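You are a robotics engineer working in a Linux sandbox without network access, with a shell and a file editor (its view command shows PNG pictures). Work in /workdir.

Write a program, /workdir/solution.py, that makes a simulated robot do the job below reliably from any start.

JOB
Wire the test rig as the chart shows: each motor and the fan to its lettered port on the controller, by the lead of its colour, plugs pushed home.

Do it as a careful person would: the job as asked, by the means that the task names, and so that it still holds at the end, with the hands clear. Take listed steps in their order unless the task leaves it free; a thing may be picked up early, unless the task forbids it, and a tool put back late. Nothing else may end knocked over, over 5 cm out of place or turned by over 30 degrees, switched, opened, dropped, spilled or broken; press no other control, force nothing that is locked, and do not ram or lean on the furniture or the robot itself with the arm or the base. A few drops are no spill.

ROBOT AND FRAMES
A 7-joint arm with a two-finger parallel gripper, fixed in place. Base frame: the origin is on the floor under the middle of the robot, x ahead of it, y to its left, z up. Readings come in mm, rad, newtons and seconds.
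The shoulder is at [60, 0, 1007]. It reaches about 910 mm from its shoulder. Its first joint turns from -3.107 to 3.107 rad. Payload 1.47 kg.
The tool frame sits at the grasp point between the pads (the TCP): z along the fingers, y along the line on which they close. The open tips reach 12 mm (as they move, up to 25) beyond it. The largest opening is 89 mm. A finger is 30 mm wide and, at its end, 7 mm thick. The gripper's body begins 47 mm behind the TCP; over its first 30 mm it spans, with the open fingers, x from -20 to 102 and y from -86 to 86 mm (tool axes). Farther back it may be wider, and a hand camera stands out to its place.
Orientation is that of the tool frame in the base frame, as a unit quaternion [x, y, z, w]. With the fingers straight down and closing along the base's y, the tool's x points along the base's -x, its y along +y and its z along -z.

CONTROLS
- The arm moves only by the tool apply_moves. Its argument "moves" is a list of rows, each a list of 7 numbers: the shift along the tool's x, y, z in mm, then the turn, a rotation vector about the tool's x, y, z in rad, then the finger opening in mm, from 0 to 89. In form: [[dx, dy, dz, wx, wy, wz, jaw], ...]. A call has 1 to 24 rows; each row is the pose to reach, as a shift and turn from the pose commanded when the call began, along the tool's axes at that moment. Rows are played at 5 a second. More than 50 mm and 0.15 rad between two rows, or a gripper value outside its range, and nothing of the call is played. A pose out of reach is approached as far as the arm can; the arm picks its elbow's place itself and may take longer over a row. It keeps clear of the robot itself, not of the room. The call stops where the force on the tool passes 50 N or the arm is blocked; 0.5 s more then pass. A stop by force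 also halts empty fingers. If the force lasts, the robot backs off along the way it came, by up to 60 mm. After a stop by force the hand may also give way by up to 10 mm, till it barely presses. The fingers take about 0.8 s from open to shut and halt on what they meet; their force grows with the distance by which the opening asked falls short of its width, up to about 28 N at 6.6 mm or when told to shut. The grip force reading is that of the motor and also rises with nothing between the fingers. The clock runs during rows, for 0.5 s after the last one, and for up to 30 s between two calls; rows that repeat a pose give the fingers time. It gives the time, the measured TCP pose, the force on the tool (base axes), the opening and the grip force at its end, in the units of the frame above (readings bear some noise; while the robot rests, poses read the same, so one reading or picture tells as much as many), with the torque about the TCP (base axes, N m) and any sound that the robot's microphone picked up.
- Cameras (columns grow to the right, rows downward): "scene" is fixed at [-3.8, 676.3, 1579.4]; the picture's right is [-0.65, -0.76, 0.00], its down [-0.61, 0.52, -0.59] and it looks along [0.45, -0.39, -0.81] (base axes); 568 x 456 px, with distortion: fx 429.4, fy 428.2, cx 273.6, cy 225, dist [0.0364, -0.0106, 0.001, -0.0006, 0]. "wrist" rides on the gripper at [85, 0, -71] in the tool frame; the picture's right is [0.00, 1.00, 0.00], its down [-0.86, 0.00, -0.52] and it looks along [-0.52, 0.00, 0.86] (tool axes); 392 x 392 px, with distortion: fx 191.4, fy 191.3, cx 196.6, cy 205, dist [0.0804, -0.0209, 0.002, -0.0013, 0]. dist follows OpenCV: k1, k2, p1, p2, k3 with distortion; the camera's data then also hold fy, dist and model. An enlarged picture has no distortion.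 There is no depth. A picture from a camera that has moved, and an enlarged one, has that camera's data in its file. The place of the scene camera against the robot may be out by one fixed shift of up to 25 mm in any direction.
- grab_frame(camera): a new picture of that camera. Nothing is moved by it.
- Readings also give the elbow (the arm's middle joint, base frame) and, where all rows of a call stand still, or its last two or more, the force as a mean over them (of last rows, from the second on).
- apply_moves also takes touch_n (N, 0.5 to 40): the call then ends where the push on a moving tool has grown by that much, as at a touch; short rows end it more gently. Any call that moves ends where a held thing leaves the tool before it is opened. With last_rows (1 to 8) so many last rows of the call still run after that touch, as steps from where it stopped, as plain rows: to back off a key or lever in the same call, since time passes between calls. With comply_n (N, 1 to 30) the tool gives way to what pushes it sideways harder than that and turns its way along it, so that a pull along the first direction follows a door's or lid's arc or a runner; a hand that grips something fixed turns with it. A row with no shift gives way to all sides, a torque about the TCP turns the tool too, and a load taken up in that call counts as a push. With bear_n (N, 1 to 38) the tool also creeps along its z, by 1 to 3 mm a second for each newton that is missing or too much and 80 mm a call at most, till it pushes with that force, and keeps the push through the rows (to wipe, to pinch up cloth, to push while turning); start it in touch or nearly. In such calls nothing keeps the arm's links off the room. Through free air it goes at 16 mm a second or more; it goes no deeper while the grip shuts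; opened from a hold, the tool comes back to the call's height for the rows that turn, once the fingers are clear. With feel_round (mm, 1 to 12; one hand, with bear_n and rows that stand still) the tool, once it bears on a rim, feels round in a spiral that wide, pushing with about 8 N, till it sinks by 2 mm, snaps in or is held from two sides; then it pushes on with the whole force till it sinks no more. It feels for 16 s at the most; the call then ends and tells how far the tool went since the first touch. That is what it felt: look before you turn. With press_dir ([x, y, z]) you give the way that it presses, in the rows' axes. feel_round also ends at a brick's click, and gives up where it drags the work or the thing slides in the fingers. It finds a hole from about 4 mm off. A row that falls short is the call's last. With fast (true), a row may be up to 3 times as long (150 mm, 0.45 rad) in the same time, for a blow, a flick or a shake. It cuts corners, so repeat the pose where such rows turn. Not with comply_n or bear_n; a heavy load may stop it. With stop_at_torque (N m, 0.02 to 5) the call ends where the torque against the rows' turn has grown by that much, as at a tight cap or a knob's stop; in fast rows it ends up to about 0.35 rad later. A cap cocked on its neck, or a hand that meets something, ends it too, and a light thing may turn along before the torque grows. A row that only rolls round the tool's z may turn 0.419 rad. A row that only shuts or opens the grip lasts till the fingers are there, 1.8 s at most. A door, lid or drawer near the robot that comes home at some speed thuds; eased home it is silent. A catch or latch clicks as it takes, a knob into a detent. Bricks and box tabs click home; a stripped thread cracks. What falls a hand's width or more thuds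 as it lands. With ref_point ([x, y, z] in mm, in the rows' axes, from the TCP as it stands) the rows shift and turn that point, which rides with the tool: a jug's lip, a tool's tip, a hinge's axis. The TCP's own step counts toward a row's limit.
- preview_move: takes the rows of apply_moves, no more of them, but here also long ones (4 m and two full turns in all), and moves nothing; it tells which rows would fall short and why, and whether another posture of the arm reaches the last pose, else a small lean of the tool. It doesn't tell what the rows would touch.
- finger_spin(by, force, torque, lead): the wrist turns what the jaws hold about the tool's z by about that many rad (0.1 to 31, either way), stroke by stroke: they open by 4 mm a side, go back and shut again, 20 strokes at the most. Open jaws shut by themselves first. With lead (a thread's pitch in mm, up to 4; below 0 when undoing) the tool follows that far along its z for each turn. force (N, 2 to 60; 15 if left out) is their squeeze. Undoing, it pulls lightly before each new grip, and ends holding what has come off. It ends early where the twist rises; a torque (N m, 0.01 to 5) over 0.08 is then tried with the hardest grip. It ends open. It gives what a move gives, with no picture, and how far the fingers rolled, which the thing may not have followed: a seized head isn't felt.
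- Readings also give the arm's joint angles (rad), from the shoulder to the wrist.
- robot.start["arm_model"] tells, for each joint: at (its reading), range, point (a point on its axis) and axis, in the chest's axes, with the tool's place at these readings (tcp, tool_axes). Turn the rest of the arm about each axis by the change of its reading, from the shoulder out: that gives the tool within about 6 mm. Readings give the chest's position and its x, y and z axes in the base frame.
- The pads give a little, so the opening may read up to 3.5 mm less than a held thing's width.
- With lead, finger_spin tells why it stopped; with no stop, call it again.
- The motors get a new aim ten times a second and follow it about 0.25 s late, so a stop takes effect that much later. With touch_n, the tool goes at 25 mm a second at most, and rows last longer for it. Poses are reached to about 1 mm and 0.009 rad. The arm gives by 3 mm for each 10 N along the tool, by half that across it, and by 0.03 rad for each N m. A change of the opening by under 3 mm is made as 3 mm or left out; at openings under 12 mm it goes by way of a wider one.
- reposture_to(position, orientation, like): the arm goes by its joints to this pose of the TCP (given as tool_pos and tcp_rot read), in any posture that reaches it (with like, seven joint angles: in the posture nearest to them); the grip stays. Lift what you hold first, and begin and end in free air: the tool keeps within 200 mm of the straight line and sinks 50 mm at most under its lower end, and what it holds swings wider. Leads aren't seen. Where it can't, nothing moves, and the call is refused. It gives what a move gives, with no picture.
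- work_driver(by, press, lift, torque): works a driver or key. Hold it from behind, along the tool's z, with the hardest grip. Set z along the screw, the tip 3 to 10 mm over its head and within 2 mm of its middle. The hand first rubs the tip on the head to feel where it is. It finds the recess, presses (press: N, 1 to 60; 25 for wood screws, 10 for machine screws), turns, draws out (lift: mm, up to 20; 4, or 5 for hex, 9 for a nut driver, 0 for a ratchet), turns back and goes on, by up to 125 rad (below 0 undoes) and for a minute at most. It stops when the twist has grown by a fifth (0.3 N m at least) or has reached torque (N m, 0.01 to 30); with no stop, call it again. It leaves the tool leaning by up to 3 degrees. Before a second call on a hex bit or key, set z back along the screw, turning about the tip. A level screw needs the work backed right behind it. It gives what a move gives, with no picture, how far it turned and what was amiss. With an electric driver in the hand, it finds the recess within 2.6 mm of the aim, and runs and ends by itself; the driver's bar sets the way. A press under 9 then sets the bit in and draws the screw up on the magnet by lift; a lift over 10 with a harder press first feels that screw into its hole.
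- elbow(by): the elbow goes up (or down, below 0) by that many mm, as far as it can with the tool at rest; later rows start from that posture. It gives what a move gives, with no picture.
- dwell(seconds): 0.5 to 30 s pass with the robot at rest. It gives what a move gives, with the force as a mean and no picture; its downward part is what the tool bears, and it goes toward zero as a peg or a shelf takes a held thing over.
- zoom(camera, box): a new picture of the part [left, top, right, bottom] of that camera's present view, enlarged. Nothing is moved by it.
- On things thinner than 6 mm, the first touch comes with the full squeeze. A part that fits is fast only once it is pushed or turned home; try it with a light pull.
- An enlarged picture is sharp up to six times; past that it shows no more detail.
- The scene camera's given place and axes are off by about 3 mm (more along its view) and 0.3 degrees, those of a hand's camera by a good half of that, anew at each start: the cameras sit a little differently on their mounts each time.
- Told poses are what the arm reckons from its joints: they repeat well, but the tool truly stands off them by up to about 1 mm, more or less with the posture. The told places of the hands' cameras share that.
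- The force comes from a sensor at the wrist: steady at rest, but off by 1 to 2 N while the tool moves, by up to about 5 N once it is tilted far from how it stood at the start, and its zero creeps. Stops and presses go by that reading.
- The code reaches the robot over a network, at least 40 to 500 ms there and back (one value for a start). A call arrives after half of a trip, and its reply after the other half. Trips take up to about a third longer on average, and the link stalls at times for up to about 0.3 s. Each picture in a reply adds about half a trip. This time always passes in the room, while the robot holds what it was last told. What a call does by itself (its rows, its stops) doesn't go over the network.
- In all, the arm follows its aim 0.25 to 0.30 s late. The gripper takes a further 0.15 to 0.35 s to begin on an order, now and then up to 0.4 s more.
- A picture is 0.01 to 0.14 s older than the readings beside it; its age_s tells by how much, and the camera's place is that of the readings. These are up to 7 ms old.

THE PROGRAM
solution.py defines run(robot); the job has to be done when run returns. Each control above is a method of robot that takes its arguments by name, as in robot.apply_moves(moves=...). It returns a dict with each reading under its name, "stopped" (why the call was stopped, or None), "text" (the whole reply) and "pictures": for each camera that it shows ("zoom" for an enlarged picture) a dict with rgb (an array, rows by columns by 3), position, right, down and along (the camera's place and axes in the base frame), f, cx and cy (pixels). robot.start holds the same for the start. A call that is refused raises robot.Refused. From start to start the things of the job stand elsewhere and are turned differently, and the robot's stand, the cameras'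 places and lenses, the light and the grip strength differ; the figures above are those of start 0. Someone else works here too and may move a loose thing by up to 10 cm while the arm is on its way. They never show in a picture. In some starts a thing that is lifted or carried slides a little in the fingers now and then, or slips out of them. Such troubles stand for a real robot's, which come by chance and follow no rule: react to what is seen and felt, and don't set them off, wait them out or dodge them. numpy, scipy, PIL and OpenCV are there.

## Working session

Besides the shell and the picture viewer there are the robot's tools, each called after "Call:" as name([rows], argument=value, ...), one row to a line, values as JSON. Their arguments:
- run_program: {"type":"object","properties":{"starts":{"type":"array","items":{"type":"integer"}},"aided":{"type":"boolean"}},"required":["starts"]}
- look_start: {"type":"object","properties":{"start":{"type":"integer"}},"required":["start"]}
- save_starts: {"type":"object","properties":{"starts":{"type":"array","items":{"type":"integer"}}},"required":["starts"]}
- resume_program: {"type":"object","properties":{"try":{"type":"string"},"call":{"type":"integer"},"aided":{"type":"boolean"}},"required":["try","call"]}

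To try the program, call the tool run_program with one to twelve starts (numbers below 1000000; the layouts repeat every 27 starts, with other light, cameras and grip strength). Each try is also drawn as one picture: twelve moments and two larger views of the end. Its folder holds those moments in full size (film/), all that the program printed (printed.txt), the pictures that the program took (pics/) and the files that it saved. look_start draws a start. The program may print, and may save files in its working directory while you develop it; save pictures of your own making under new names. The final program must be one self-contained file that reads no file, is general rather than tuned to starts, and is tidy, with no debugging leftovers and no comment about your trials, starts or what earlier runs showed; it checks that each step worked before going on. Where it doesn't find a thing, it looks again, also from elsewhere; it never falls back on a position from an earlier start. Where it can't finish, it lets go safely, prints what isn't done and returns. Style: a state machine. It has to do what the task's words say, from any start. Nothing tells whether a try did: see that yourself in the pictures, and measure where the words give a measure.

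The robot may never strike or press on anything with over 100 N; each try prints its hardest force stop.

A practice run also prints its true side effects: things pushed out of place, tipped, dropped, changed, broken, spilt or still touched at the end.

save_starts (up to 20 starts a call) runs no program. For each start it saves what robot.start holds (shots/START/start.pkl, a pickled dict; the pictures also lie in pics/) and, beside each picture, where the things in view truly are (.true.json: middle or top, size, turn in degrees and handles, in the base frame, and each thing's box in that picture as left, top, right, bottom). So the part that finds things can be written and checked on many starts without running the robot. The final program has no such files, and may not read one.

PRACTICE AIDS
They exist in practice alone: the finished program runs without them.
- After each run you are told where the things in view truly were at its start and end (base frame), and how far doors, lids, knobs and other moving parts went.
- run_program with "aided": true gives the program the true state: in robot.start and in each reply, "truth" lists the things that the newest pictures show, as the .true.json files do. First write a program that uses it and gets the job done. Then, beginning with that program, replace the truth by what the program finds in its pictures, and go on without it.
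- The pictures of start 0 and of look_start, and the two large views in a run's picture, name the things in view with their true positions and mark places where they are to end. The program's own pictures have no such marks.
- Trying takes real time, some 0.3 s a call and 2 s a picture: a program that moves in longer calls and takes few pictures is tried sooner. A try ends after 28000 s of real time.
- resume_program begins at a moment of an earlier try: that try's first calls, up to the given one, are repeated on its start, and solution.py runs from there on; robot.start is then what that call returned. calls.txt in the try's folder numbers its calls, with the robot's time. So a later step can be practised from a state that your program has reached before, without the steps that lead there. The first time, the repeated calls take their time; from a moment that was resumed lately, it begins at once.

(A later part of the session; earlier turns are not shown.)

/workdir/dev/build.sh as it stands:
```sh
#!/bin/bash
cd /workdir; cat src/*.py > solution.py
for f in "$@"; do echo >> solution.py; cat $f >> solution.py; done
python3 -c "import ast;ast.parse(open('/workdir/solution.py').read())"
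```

```bash
cd /workdir && dev/build.sh && awk 'length>120' solution.py; wc -l solution.py; md5sum solution.py; grep -n "open(\|pickle\|imwrite\|print(" solution.py
```

```text
1753 solution.py
735b62abf5c062fc64a117a2a4379c7d  solution.py
1446:            print("Not done:", ", ".join(undone) or "the rig was not found")
```

Call:
run_program(starts=[118,119,120,121,122,123,124,125,126,127,128,129])

```text
start 118: the program ran to its end; ended at 715 s after 485 calls; force stops 0; side effects: none; picture: runs/051_start118/film.png
truly, at the start (base frame, mm): red lead middle [564.0, -81.0, 742.0]; red plug middle [567.0, 174.0, 746.0], turned 2.0 degrees; red plug middle [567.0, -337.0, 746.0], turned 180.0 degrees; green lead middle [550.0, 139.0, 744.0]; green plug middle [494.0, 309.0, 746.0], turned 15.0 degrees; green plug middle [606.0, -30.0, 746.0], turned -164.0 degrees; blue lead middle [524.0, -341.0, 743.0]; blue plug middle [508.0, -163.0, 746.0], turned 5.0 degrees; blue plug middle [541.0, -519.0, 746.0], turned -175.0 degrees; yellow lead middle [738.0, -38.0, 743.0]; yellow plug middle [756.0, 218.0, 746.0], turned -4.0 degrees; yellow plug middle [720.0, -294.0, 746.0], turned 176.0 degrees; white lead middle [777.0, -164.0, 742.0]; white plug middle [777.0, 118.0, 746.0], turned 0.0 degrees; white plug middle [776.0, -446.0, 746.0], turned 180.0 degrees
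truly, at the end (base frame, mm): red lead middle [522.0, 6.0, 753.0]; red plug middle [608.0, 190.0, 780.0], turned -89.0 degrees; red plug middle [608.0, -125.0, 780.0], turned -90.0 degrees; green lead middle [516.0, 47.0, 761.0]; green plug middle [608.0, -5.0, 780.0], turned -90.0 degrees; green plug middle [608.0, 105.0, 780.0], turned -90.0 degrees; blue lead middle [519.0, -206.0, 760.0]; blue plug middle [608.0, -165.0, 780.0], turned -91.0 degrees; blue plug middle [608.0, -275.0, 780.0], turned -90.0 degrees; yellow lead middle [503.0, -205.0, 754.0]; yellow plug middle [608.0, -45.0, 780.0], turned -89.0 degrees; yellow plug middle [608.0, -359.0, 780.0], turned -91.0 degrees; white lead middle [501.0, -255.0, 754.0]; white plug middle [608.0, -85.0, 780.0], turned -89.0 degrees; white plug middle [608.0, -449.0, 780.0], turned -92.0 degrees

start 119: the program ran to its end; ended at 987 s after 527 calls; force stops 0; side effects: none; picture: runs/051_start119/film.png
truly, at the start (base frame, mm): red lead middle [374.0, 411.0, 742.0]; red plug middle [213.0, 607.0, 746.0], turned 27.0 degrees; red plug middle [545.0, 221.0, 746.0], turned -139.0 degrees; green lead middle [253.0, 362.0, 743.0]; green plug middle [126.0, 488.0, 746.0], turned 45.0 degrees; green plug middle [379.0, 235.0, 746.0], turned -135.0 degrees; blue lead middle [580.0, 23.0, 743.0]; blue plug middle [467.0, 162.0, 746.0], turned 39.0 degrees; blue plug middle [694.0, -115.0, 746.0], turned -141.0 degrees; yellow lead middle [668.0, 319.0, 743.0]; yellow plug middle [477.0, 490.0, 746.0], turned 48.0 degrees; yellow plug middle [860.0, 149.0, 746.0], turned -131.0 degrees; white lead middle [607.0, 466.0, 742.0]; white plug middle [442.0, 695.0, 746.0], turned 35.0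 degrees; white plug middle [778.0, 242.0, 746.0], turned -140.0 degrees
truly, at the end (base frame, mm): red lead middle [328.0, 311.0, 754.0]; red plug middle [518.0, 271.0, 780.0], turned -46.0 degrees; red plug middle [295.0, 494.0, 780.0], turned -45.0 degrees; green lead middle [332.0, 330.0, 761.0]; green plug middle [356.0, 433.0, 780.0], turned -45.0 degrees; green plug middle [433.0, 355.0, 780.0], turned -45.0 degrees; blue lead middle [521.0, 136.0, 762.0]; blue plug middle [546.0, 242.0, 780.0], turned -45.0 degrees; blue plug middle [624.0, 164.0, 781.0], turned -45.0 degrees; yellow lead middle [495.0, 142.0, 755.0]; yellow plug middle [462.0, 327.0, 780.0], turned -45.0 degrees; yellow plug middle [684.0, 105.0, 780.0], turned -47.0 degrees; white lead middle [539.0, 94.0, 754.0]; white plug middle [748.0, 41.0, 780.0], turned -45.0 degrees; white plug middle [490.0, 299.0, 780.0], turned -44.0 degrees

start 120: the program ran to its end; ended at 782 s after 461 calls; force stops 0; side effects: none; picture: runs/051_start120/film.png
truly, at the start (base frame, mm): red lead middle [542.0, 35.0, 742.0]; red plug middle [575.0, 290.0, 746.0], turned -7.0 degrees; red plug middle [515.0, -219.0, 746.0], turned 180.0 degrees; green lead middle [537.0, 75.0, 744.0]; green plug middle [480.0, 245.0, 746.0], turned 17.0 degrees; green plug middle [587.0, -96.0, 746.0], turned -171.0 degrees; blue lead middle [477.0, -281.0, 743.0]; blue plug middle [456.0, -103.0, 746.0], turned 7.0 degrees; blue plug middle [500.0, -458.0, 746.0], turned -173.0 degrees; yellow lead middle [774.0, -158.0, 743.0]; yellow plug middle [721.0, 88.0, 746.0], turned 4.0 degrees; yellow plug middle [813.0, -404.0, 746.0], turned 176.0 degrees; white lead middle [745.0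, 20.0, 742.0]; white plug middle [703.0, 299.0, 746.0], turned 8.0 degrees; white plug middle [771.0, -260.0, 746.0], turned -179.0 degrees; folded green t-shirt middle [622.0, 540.0, 771.0], turned -89.0 degrees
truly, at the end (base frame, mm): red lead middle [506.0, 27.0, 756.0]; red plug middle [608.0, 190.0, 780.0], turned -89.0 degrees; red plug middle [608.0, -125.0, 780.0], turned -89.0 degrees; green lead middle [516.0, 47.0, 761.0]; green plug middle [608.0, -5.0, 780.0], turned -90.0 degrees; green plug middle [608.0, 105.0, 780.0], turned -90.0 degrees; blue lead middle [527.0, -187.0, 767.0]; blue plug middle [608.0, -165.0, 780.0], turned -91.0 degrees; blue plug middle [608.0, -275.0, 781.0], turned -91.0 degrees; yellow lead middle [503.0, -197.0, 755.0]; yellow plug middle [608.0, -45.0, 781.0], turned -90.0 degrees; yellow plug middle [608.0, -360.0, 780.0], turned -90.0 degrees; white lead middle [503.0, -251.0, 756.0]; white plug middle [608.0, -85.0, 780.0], turned -90.0 degrees; white plug middle [608.0, -450.0, 780.0], turned -90.0 degrees

start 121: the program ran to its end; ended at 694 s after 490 calls; force stops 0; side effects: none; picture: runs/051_start121/film.png
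truly, at the start (base frame, mm): red lead middle [386.0, 242.0, 743.0]; red plug middle [198.0, 416.0, 746.0], turned 47.0 degrees; red plug middle [600.0, 112.0, 746.0], turned -100.0 degrees; green lead middle [306.0, 369.0, 743.0]; green plug middle [179.0, 495.0, 746.0], turned 45.0 degrees; green plug middle [433.0, 243.0, 746.0], turned -135.0 degrees; blue lead middle [586.0, 60.0, 743.0]; blue plug middle [478.0, 202.0, 746.0], turned 39.0 degrees; blue plug middle [697.0, -81.0, 746.0], turned -138.0 degrees; yellow lead middle [519.0, 383.0, 743.0]; yellow plug middle [343.0, 570.0, 746.0], turned 43.0 degrees; yellow plug middle [695.0, 197.0, 746.0], turned -137.0 degrees; white lead middle [573.0, 413.0, 742.0]; white plug middle [386.0, 625.0, 746.0], turned 41.0 degrees; white plug middle [758.0, 201.0, 746.0], turned -139.0 degrees
truly, at the end (base frame, mm): red lead middle [260.0, 307.0, 754.0]; red plug middle [225.0, 493.0, 780.0], turned -44.0 degrees; red plug middle [448.0, 271.0, 780.0], turned -45.0 degrees; green lead middle [260.0, 328.0, 762.0]; green plug middle [363.0, 355.0, 781.0], turned -45.0 degrees; green plug middle [285.0, 433.0, 780.0], turned -45.0 degrees; blue lead middle [454.0, 134.0, 761.0]; blue plug middle [476.0, 242.0, 780.0], turned -46.0 degrees; blue plug middle [554.0, 165.0, 780.0], turned -45.0 degrees; yellow lead middle [425.0, 143.0, 757.0]; yellow plug middle [391.0, 327.0, 780.0], turned -43.0 degrees; yellow plug middle [614.0, 104.0, 780.0], turned -45.0 degrees; white lead middle [462.0, 104.0, 758.0]; white plug middle [420.0, 299.0, 780.0], turned -45.0 degrees; white plug middle [678.0, 41.0, 781.0], turned -45.0 degrees

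start 122: the program ran to its end; ended at 769 s after 529 calls; force stops 0; side effects: none; picture: runs/051_start122/film.png
truly, at the start (base frame, mm): red lead middle [474.0, 10.0, 742.0]; red plug middle [480.0, 266.0, 746.0], turned -1.0 degrees; red plug middle [469.0, -247.0, 746.0], turned 179.0 degrees; green lead middle [447.0, 168.0, 743.0]; green plug middle [486.0, 343.0, 746.0], turned -13.0 degrees; green plug middle [407.0, -7.0, 746.0], turned 167.0 degrees; blue lead middle [442.0, -197.0, 743.0]; blue plug middle [453.0, -19.0, 746.0], turned -3.0 degrees; blue plug middle [432.0, -376.0, 746.0], turned 177.0 degrees; yellow lead middle [705.0, 10.0, 743.0]; yellow plug middle [748.0, 262.0, 746.0], turned -9.0 degrees; yellow plug middle [671.0, -243.0, 746.0], turned 174.0 degrees; white lead middle [702.0, -14.0, 742.0]; white plug middle [665.0, 265.0, 746.0], turned 9.0 degrees; white plug middle [737.0, -294.0, 746.0], turned -177.0 degrees
truly, at the end (base frame, mm): red lead middle [453.0, 80.0, 752.0]; red plug middle [558.0, 240.0, 780.0], turned -89.0 degrees; red plug middle [558.0, -75.0, 780.0], turned -90.0 degrees; green lead middle [467.0, 99.0, 765.0]; green plug middle [558.0, 155.0, 781.0], turned -90.0 degrees; green plug middle [558.0, 45.0, 780.0], turned -90.0 degrees; blue lead middle [465.0, -174.0, 761.0]; blue plug middle [558.0, -114.0, 780.0], turned -91.0 degrees; blue plug middle [558.0, -225.0, 780.0], turned -89.0 degrees; yellow lead middle [451.0, -155.0, 755.0]; yellow plug middle [558.0, 5.0, 780.0], turned -89.0 degrees; yellow plug middle [558.0, -310.0, 780.0], turned -91.0 degrees; white lead middle [444.0, -222.0, 755.0]; white plug middle [559.0, -400.0, 780.0], turned -90.0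 degrees; white plug middle [558.0, -35.0, 780.0], turned -89.0 degrees

start 123: the program ran to its end; ended at 860 s after 501 calls; force stops 0; side effects: none; picture: runs/051_start123/film.png
truly, at the start (base frame, mm): red lead middle [342.0, 261.0, 743.0]; red plug middle [161.0, 443.0, 746.0], turned 44.0 degrees; red plug middle [531.0, 88.0, 746.0], turned -128.0 degrees; green lead middle [182.0, 384.0, 743.0]; green plug middle [65.0, 520.0, 746.0], turned 41.0 degrees; green plug middle [298.0, 248.0, 746.0], turned -139.0 degrees; blue lead middle [562.0, 47.0, 743.0]; blue plug middle [402.0, 126.0, 746.0], turned 64.0 degrees; blue plug middle [723.0, -33.0, 746.0], turned -116.0 degrees; yellow lead middle [553.0, 413.0, 743.0]; yellow plug middle [395.0, 615.0, 746.0], turned 42.0 degrees; yellow plug middle [700.0, 203.0, 746.0], turned -146.0 degrees; white lead middle [554.0, 469.0, 742.0]; white plug middle [366.0, 679.0, 746.0], turned 42.0 degrees; white plug middle [742.0, 258.0, 746.0], turned -138.0 degrees; wiring chart middle [696.0, 547.0, 873.0], turned -47.0 degrees
truly, at the end (base frame, mm): red lead middle [270.0, 302.0, 754.0]; red plug middle [225.0, 493.0, 780.0], turned -44.0 degrees; red plug middle [448.0, 271.0, 780.0], turned -45.0 degrees; green lead middle [261.0, 330.0, 763.0]; green plug middle [285.0, 433.0, 780.0], turned -45.0 degrees; green plug middle [363.0, 355.0, 780.0], turned -45.0 degrees; blue lead middle [436.0, 170.0, 761.0]; blue plug middle [476.0, 243.0, 780.0], turned -46.0 degrees; blue plug middle [553.0, 165.0, 780.0], turned -46.0 degrees; yellow lead middle [431.0, 137.0, 755.0]; yellow plug middle [614.0, 104.0, 780.0], turned -45.0 degrees; yellow plug middle [391.0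, 327.0, 780.0], turned -45.0 degrees; white lead middle [474.0, 84.0, 756.0]; white plug middle [678.0, 41.0, 780.0], turned -45.0 degrees; white plug middle [420.0, 299.0, 780.0], turned -44.0 degrees

start 124: the program ran to its end; ended at 694 s after 466 calls; force stops 0; side effects: none; picture: runs/051_start124/film.png
truly, at the start (base frame, mm): red lead middle [430.0, -90.0, 742.0]; red plug middle [453.0, 165.0, 746.0], turned -5.0 degrees; red plug middle [406.0, -345.0, 746.0], turned 175.0 degrees; green lead middle [410.0, 73.0, 743.0]; green plug middle [413.0, 252.0, 746.0], turned -1.0 degrees; green plug middle [406.0, -106.0, 746.0], turned 179.0 degrees; blue lead middle [322.0, -349.0, 743.0]; blue plug middle [343.0, -171.0, 746.0], turned -7.0 degrees; blue plug middle [301.0, -526.0, 746.0], turned 173.0 degrees; yellow lead middle [580.0, -182.0, 743.0]; yellow plug middle [597.0, 73.0, 746.0], turned -4.0 degrees; yellow plug middle [563.0, -438.0, 746.0], turned 176.0 degrees; white lead middle [657.0, -251.0, 742.0]; white plug middle [639.0, 31.0, 746.0], turned 4.0 degrees; white plug middle [675.0, -532.0, 746.0], turned -176.0 degrees
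truly, at the end (base frame, mm): red lead middle [369.0, -92.0, 754.0]; red plug middle [458.0, 90.0, 780.0], turned -89.0 degrees; red plug middle [458.0, -225.0, 780.0], turned -90.0 degrees; green lead middle [368.0, -50.0, 762.0]; green plug middle [458.0, 5.0, 780.0], turned -90.0 degrees; green plug middle [458.0, -105.0, 780.0], turned -90.0 degrees; blue lead middle [369.0, -305.0, 760.0]; blue plug middle [458.0, -264.0, 780.0], turned -91.0 degrees; blue plug middle [458.0, -375.0, 780.0], turned -90.0 degrees; yellow lead middle [353.0, -302.0, 754.0]; yellow plug middle [458.0, -145.0, 780.0], turned -90.0 degrees; yellow plug middle [458.0, -460.0, 780.0], turned -90.0 degrees; white lead middle [353.0, -352.0, 754.0]; white plug middle [458.0, -185.0, 780.0], turned -90.0 degrees; white plug middle [459.0, -550.0, 780.0], turned -91.0 degrees

start 125: the program ran to its end; ended at 796 s after 531 calls; force stops 0; side effects: none; picture: runs/051_start125/film.png
truly, at the start (base frame, mm): red lead middle [295.0, -292.0, 743.0]; red plug middle [495.0, -131.0, 746.0], turned -51.0 degrees; red plug middle [94.0, -452.0, 746.0], turned 129.0 degrees; green lead middle [382.0, -104.0, 743.0]; green plug middle [529.0, -2.0, 746.0], turned -55.0 degrees; green plug middle [235.0, -206.0, 746.0], turned 125.0 degrees; blue lead middle [120.0, -466.0, 743.0]; blue plug middle [254.0, -348.0, 746.0], turned -49.0 degrees; blue plug middle [-11.0, -588.0, 746.0], turned 134.0 degrees; yellow lead middle [294.0, -562.0, 743.0]; yellow plug middle [475.0, -380.0, 746.0], turned -44.0 degrees; yellow plug middle [113.0, -743.0, 746.0], turned 135.0 degrees; white lead middle [384.0, -526.0, 742.0]; white plug middle [555.0, -301.0, 746.0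], turned -36.0 degrees; white plug middle [212.0, -749.0, 746.0], turned 142.0 degrees
truly, at the end (base frame, mm): red lead middle [275.0, -247.0, 755.0]; red plug middle [458.0, -190.0, 780.0], turned -135.0 degrees; red plug middle [235.0, -412.0, 780.0], turned -135.0 degrees; green lead middle [295.0, -225.0, 764.0]; green plug middle [398.0, -249.0, 781.0], turned -136.0 degrees; green plug middle [320.0, -327.0, 780.0], turned -135.0 degrees; blue lead middle [123.0, -406.0, 764.0]; blue plug middle [129.0, -518.0, 781.0], turned -135.0 degrees; blue plug middle [207.0, -440.0, 780.0], turned -136.0 degrees; yellow lead middle [102.0, -399.0, 753.0]; yellow plug middle [69.0, -578.0, 780.0], turned -135.0 degrees; yellow plug middle [292.0, -356.0, 780.0], turned -135.0 degrees; white lead middle [70.0, -428.0, 756.0]; white plug middle [264.0, -384.0, 780.0], turned -135.0 degrees; white plug middle [6.0, -642.0, 780.0], turned -136.0 degrees

start 126: the program ran to its end; ended at 813 s after 460 calls; force stops 0; side effects: none; picture: runs/051_start126/film.png
truly, at the start (base frame, mm): red lead middle [544.0, -95.0, 742.0]; red plug middle [546.0, 162.0, 746.0], turned 0.0 degrees; red plug middle [542.0, -351.0, 746.0], turned 180.0 degrees; green lead middle [480.0, 99.0, 743.0]; green plug middle [490.0, 278.0, 746.0], turned -3.0 degrees; green plug middle [469.0, -80.0, 746.0], turned 177.0 degrees; blue lead middle [501.0, -323.0, 743.0]; blue plug middle [499.0, -144.0, 746.0], turned 1.0 degrees; blue plug middle [503.0, -502.0, 746.0], turned -179.0 degrees; yellow lead middle [754.0, -211.0, 743.0]; yellow plug middle [725.0, 43.0, 746.0], turned 7.0 degrees; yellow plug middle [783.0, -466.0, 746.0], turned -173.0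 degrees; white lead middle [797.0, -97.0, 742.0]; white plug middle [768.0, 184.0, 746.0], turned 6.0 degrees; white plug middle [825.0, -377.0, 746.0], turned -174.0 degrees
truly, at the end (base frame, mm): red lead middle [504.0, -8.0, 755.0]; red plug middle [608.0, 140.0, 781.0], turned -90.0 degrees; green lead middle [518.0, -3.0, 763.0]; green plug middle [608.0, 56.0, 780.0], turned -90.0 degrees; blue lead middle [515.0, -274.0, 763.0]; blue plug middle [608.0, -215.0, 780.0], turned -90.0 degrees; blue plug middle [608.0, -325.0, 781.0], turned -90.0 degrees; yellow lead middle [503.0, -248.0, 756.0]; yellow plug middle [608.0, -410.0, 780.0], turned -91.0 degrees; white lead middle [503.0, -304.0, 757.0]; white plug middle [608.0, -500.0, 780.0], turned -89.0 degrees

start 127: the program ran to its end; ended at 748 s after 466 calls; force stops 0; side effects: none; picture: runs/051_start127/film.png
truly, at the start (base frame, mm): red lead middle [590.0, 38.0, 742.0]; red plug middle [623.0, 292.0, 746.0], turned -7.0 degrees; red plug middle [557.0, -217.0, 746.0], turned 173.0 degrees; green lead middle [478.0, 154.0, 743.0]; green plug middle [491.0, 332.0, 746.0], turned -4.0 degrees; green plug middle [464.0, -25.0, 746.0], turned 176.0 degrees; blue lead middle [508.0, -306.0, 743.0]; blue plug middle [474.0, -131.0, 746.0], turned 11.0 degrees; blue plug middle [544.0, -482.0, 746.0], turned -169.0 degrees; yellow lead middle [764.0, -138.0, 743.0]; yellow plug middle [720.0, 114.0, 746.0], turned 10.0 degrees; yellow plug middle [809.0, -391.0, 746.0], turned -170.0 degrees; white lead middle [765.0, 19.0, 742.0]; white plug middle [706.0, 294.0, 746.0], turned 12.0 degrees; white plug middle [824.0, -257.0, 746.0], turned -168.0 degrees
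truly, at the end (base frame, mm): red lead middle [502.0, 33.0, 755.0]; red plug middle [608.0, -125.0, 780.0], turned -90.0 degrees; red plug middle [608.0, 190.0, 780.0], turned -90.0 degrees; green lead middle [518.0, 48.0, 763.0]; green plug middle [608.0, 105.0, 781.0], turned -90.0 degrees; green plug middle [608.0, -5.0, 780.0], turned -88.0 degrees; blue lead middle [515.0, -224.0, 762.0]; blue plug middle [608.0, -165.0, 780.0], turned -90.0 degrees; blue plug middle [608.0, -275.0, 781.0], turned -90.0 degrees; yellow lead middle [504.0, -193.0, 757.0]; yellow plug middle [608.0, -45.0, 780.0], turned -90.0 degrees; yellow plug middle [608.0, -360.0, 781.0], turned -91.0 degrees; white lead middle [503.0, -254.0, 757.0]; white plug middle [608.0, -85.0, 780.0], turned -90.0 degrees; white plug middle [609.0, -450.0, 780.0], turned -90.0 degrees

start 128: the program ran to its end; ended at 787 s after 517 calls; force stops 0; side effects: none; picture: runs/051_start128/film.png
truly, at the start (base frame, mm): red lead middle [397.0, 348.0, 743.0]; red plug middle [230.0, 543.0, 746.0], turned 41.0 degrees; red plug middle [556.0, 147.0, 746.0], turned -143.0 degrees; green lead middle [232.0, 456.0, 743.0]; green plug middle [130.0, 603.0, 746.0], turned 35.0 degrees; green plug middle [334.0, 309.0, 746.0], turned -145.0 degrees; blue lead middle [616.0, 104.0, 743.0]; blue plug middle [519.0, 255.0, 746.0], turned 31.0 degrees; blue plug middle [719.0, -42.0, 746.0], turned -144.0 degrees; yellow lead middle [580.0, 387.0, 743.0]; yellow plug middle [387.0, 556.0, 746.0], turned 49.0 degrees; yellow plug middle [773.0, 218.0, 746.0], turned -129.0 degrees; white lead middle [573.0, 500.0, 742.0]; white plug middle [412.0, 731.0, 746.0], turned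 35.0 degrees; white plug middle [734.0, 268.0, 746.0], turned -144.0 degrees
truly, at the end (base frame, mm): red lead middle [349.0, 302.0, 754.0]; red plug middle [295.0, 493.0, 780.0], turned -44.0 degrees; red plug middle [518.0, 271.0, 780.0], turned -45.0 degrees; green lead middle [331.0, 330.0, 762.0]; green plug middle [356.0, 433.0, 780.0], turned -45.0 degrees; green plug middle [433.0, 356.0, 780.0], turned -45.0 degrees; blue lead middle [513.0, 158.0, 761.0]; blue plug middle [624.0, 165.0, 780.0], turned -45.0 degrees; blue plug middle [546.0, 242.0, 780.0], turned -46.0 degrees; yellow lead middle [495.0, 145.0, 755.0]; yellow plug middle [462.0, 327.0, 780.0], turned -44.0 degrees; yellow plug middle [684.0, 105.0, 780.0], turned -45.0 degrees; white lead middle [539.0, 91.0, 754.0]; white plug middle [748.0, 41.0, 780.0], turned -45.0 degrees; white plug middle [490.0, 299.0, 780.0], turned -46.0 degrees

start 129: the program ran to its end; ended at 743 s after 487 calls; force stops 0; side effects: none; picture: runs/051_start129/film.png
truly, at the start (base frame, mm): red lead middle [391.0, 253.0, 742.0]; red plug middle [218.0, 442.0, 746.0], turned 42.0 degrees; red plug middle [565.0, 64.0, 746.0], turned -138.0 degrees; green lead middle [163.0, 340.0, 743.0]; green plug middle [34.0, 464.0, 746.0], turned 46.0 degrees; green plug middle [292.0, 215.0, 746.0], turned -134.0 degrees; blue lead middle [578.0, 91.0, 743.0]; blue plug middle [460.0, 225.0, 746.0], turned 41.0 degrees; blue plug middle [697.0, -43.0, 746.0], turned -139.0 degrees; yellow lead middle [520.0, 446.0, 743.0]; yellow plug middle [304.0, 581.0, 746.0], turned 54.0 degrees; yellow plug middle [720.0, 292.0, 746.0], turned -139.0 degrees; white lead middle [519.0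, 459.0, 742.0]; white plug middle [330.0, 668.0, 746.0], turned 41.0 degrees; white plug middle [698.0, 242.0, 746.0], turned -139.0 degrees; wiring chart middle [629.0, 563.0, 873.0], turned -39.0 degrees
truly, at the end (base frame, mm): red lead middle [288.0, 302.0, 752.0]; red plug middle [225.0, 493.0, 780.0], turned -44.0 degrees; red plug middle [448.0, 270.0, 781.0], turned -45.0 degrees; green lead middle [261.0, 329.0, 765.0]; green plug middle [285.0, 433.0, 781.0], turned -45.0 degrees; green plug middle [363.0, 356.0, 780.0], turned -45.0 degrees; blue lead middle [444.0, 152.0, 761.0]; blue plug middle [554.0, 165.0, 780.0], turned -45.0 degrees; blue plug middle [476.0, 243.0, 780.0], turned -46.0 degrees; yellow lead middle [432.0, 137.0, 754.0]; yellow plug middle [613.0, 105.0, 780.0], turned -45.0 degrees; yellow plug middle [391.0, 327.0, 780.0], turned -45.0 degrees; white lead middle [467.0, 99.0, 754.0]; white plug middle [420.0, 299.0, 780.0], turned -45.0 degrees; white plug middle [678.0, 41.0, 780.0], turned -45.0 degrees
```

```bash
cd /workdir && wc -c runs/051_*/printed.txt; ls runs/051_start126 runs/051_start126/film; head -5 runs/051_start126/calls.txt
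```

```text
0 runs/051_start118/printed.txt
0 runs/051_start119/printed.txt
0 runs/051_start120/printed.txt
0 runs/051_start121/printed.txt
0 runs/051_start122/printed.txt
0 runs/051_start123/printed.txt
0 runs/051_start124/printed.txt
0 runs/051_start125/printed.txt
0 runs/051_start126/printed.txt
0 runs/051_start127/printed.txt
0 runs/051_start128/printed.txt
0 runs/051_start129/printed.txt
0 total
runs/051_start126:
calls.txt
film
film.png
pics
printed.txt
solution.py

runs/051_start126/film:
00_0s.png
01_32s.png
02_64s.png
03_85s.png
04_125s.png
05_181s.png
06_261s.png
07_366s.png
08_504s.png
09_597s.png
10_701s.png
11_813s.png
1 0.2 s grab_frame
2 6.5 s reposture_to
3 6.8 s grab_frame
4 13.0 s apply_moves
5 13.3 s zoom
```

View /workdir/runs/051_start126/film.png

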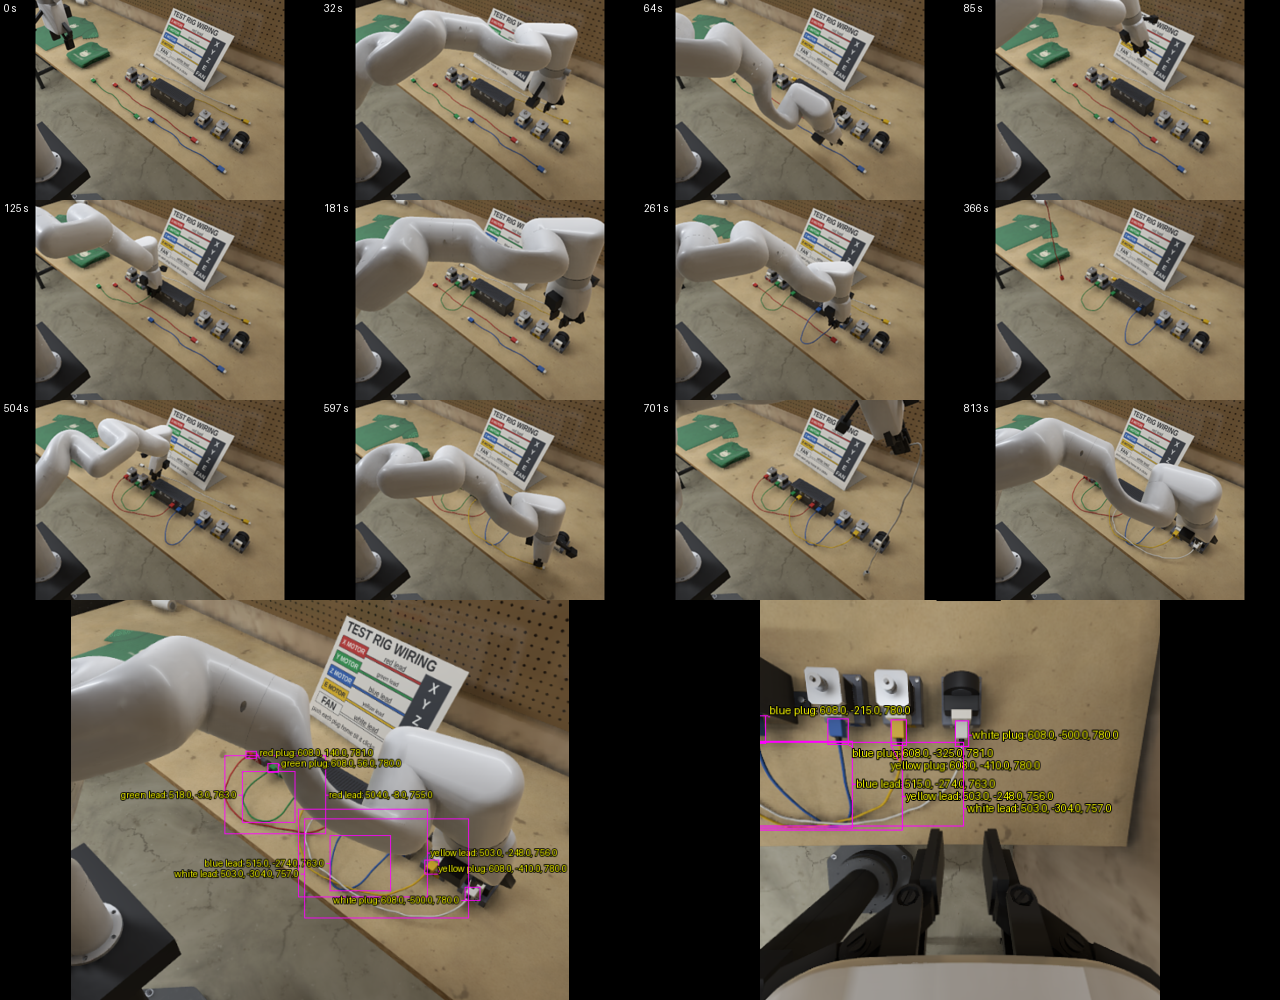

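```bash
cd /workdir && cat > dev/last.py <<'EOF'
import sys,glob,cv2,numpy as np,re
rows=[]
for r in sys.argv[1:]:
    ps=sorted(glob.glob('/workdir/runs/%s/pics/*_zoom.png'%r),key=lambda p:int(re.findall(r'(\d+)_zoom',p)[0]))[-10:]
    ims=[cv2.resize(cv2.imread(p),(150,150),interpolation=cv2.INTER_AREA) for p in ps]
    row=np.hstack(ims); cv2.putText(row,r,(2,12),0,0.45,(0,255,255),1); rows.append(row)
cv2.imwrite('/workdir/v/a.png',np.vstack(rows))
EOF
python3 dev/last.py 051_start126 051_start119 051_start123 051_start125
```

```text
(no output)
```

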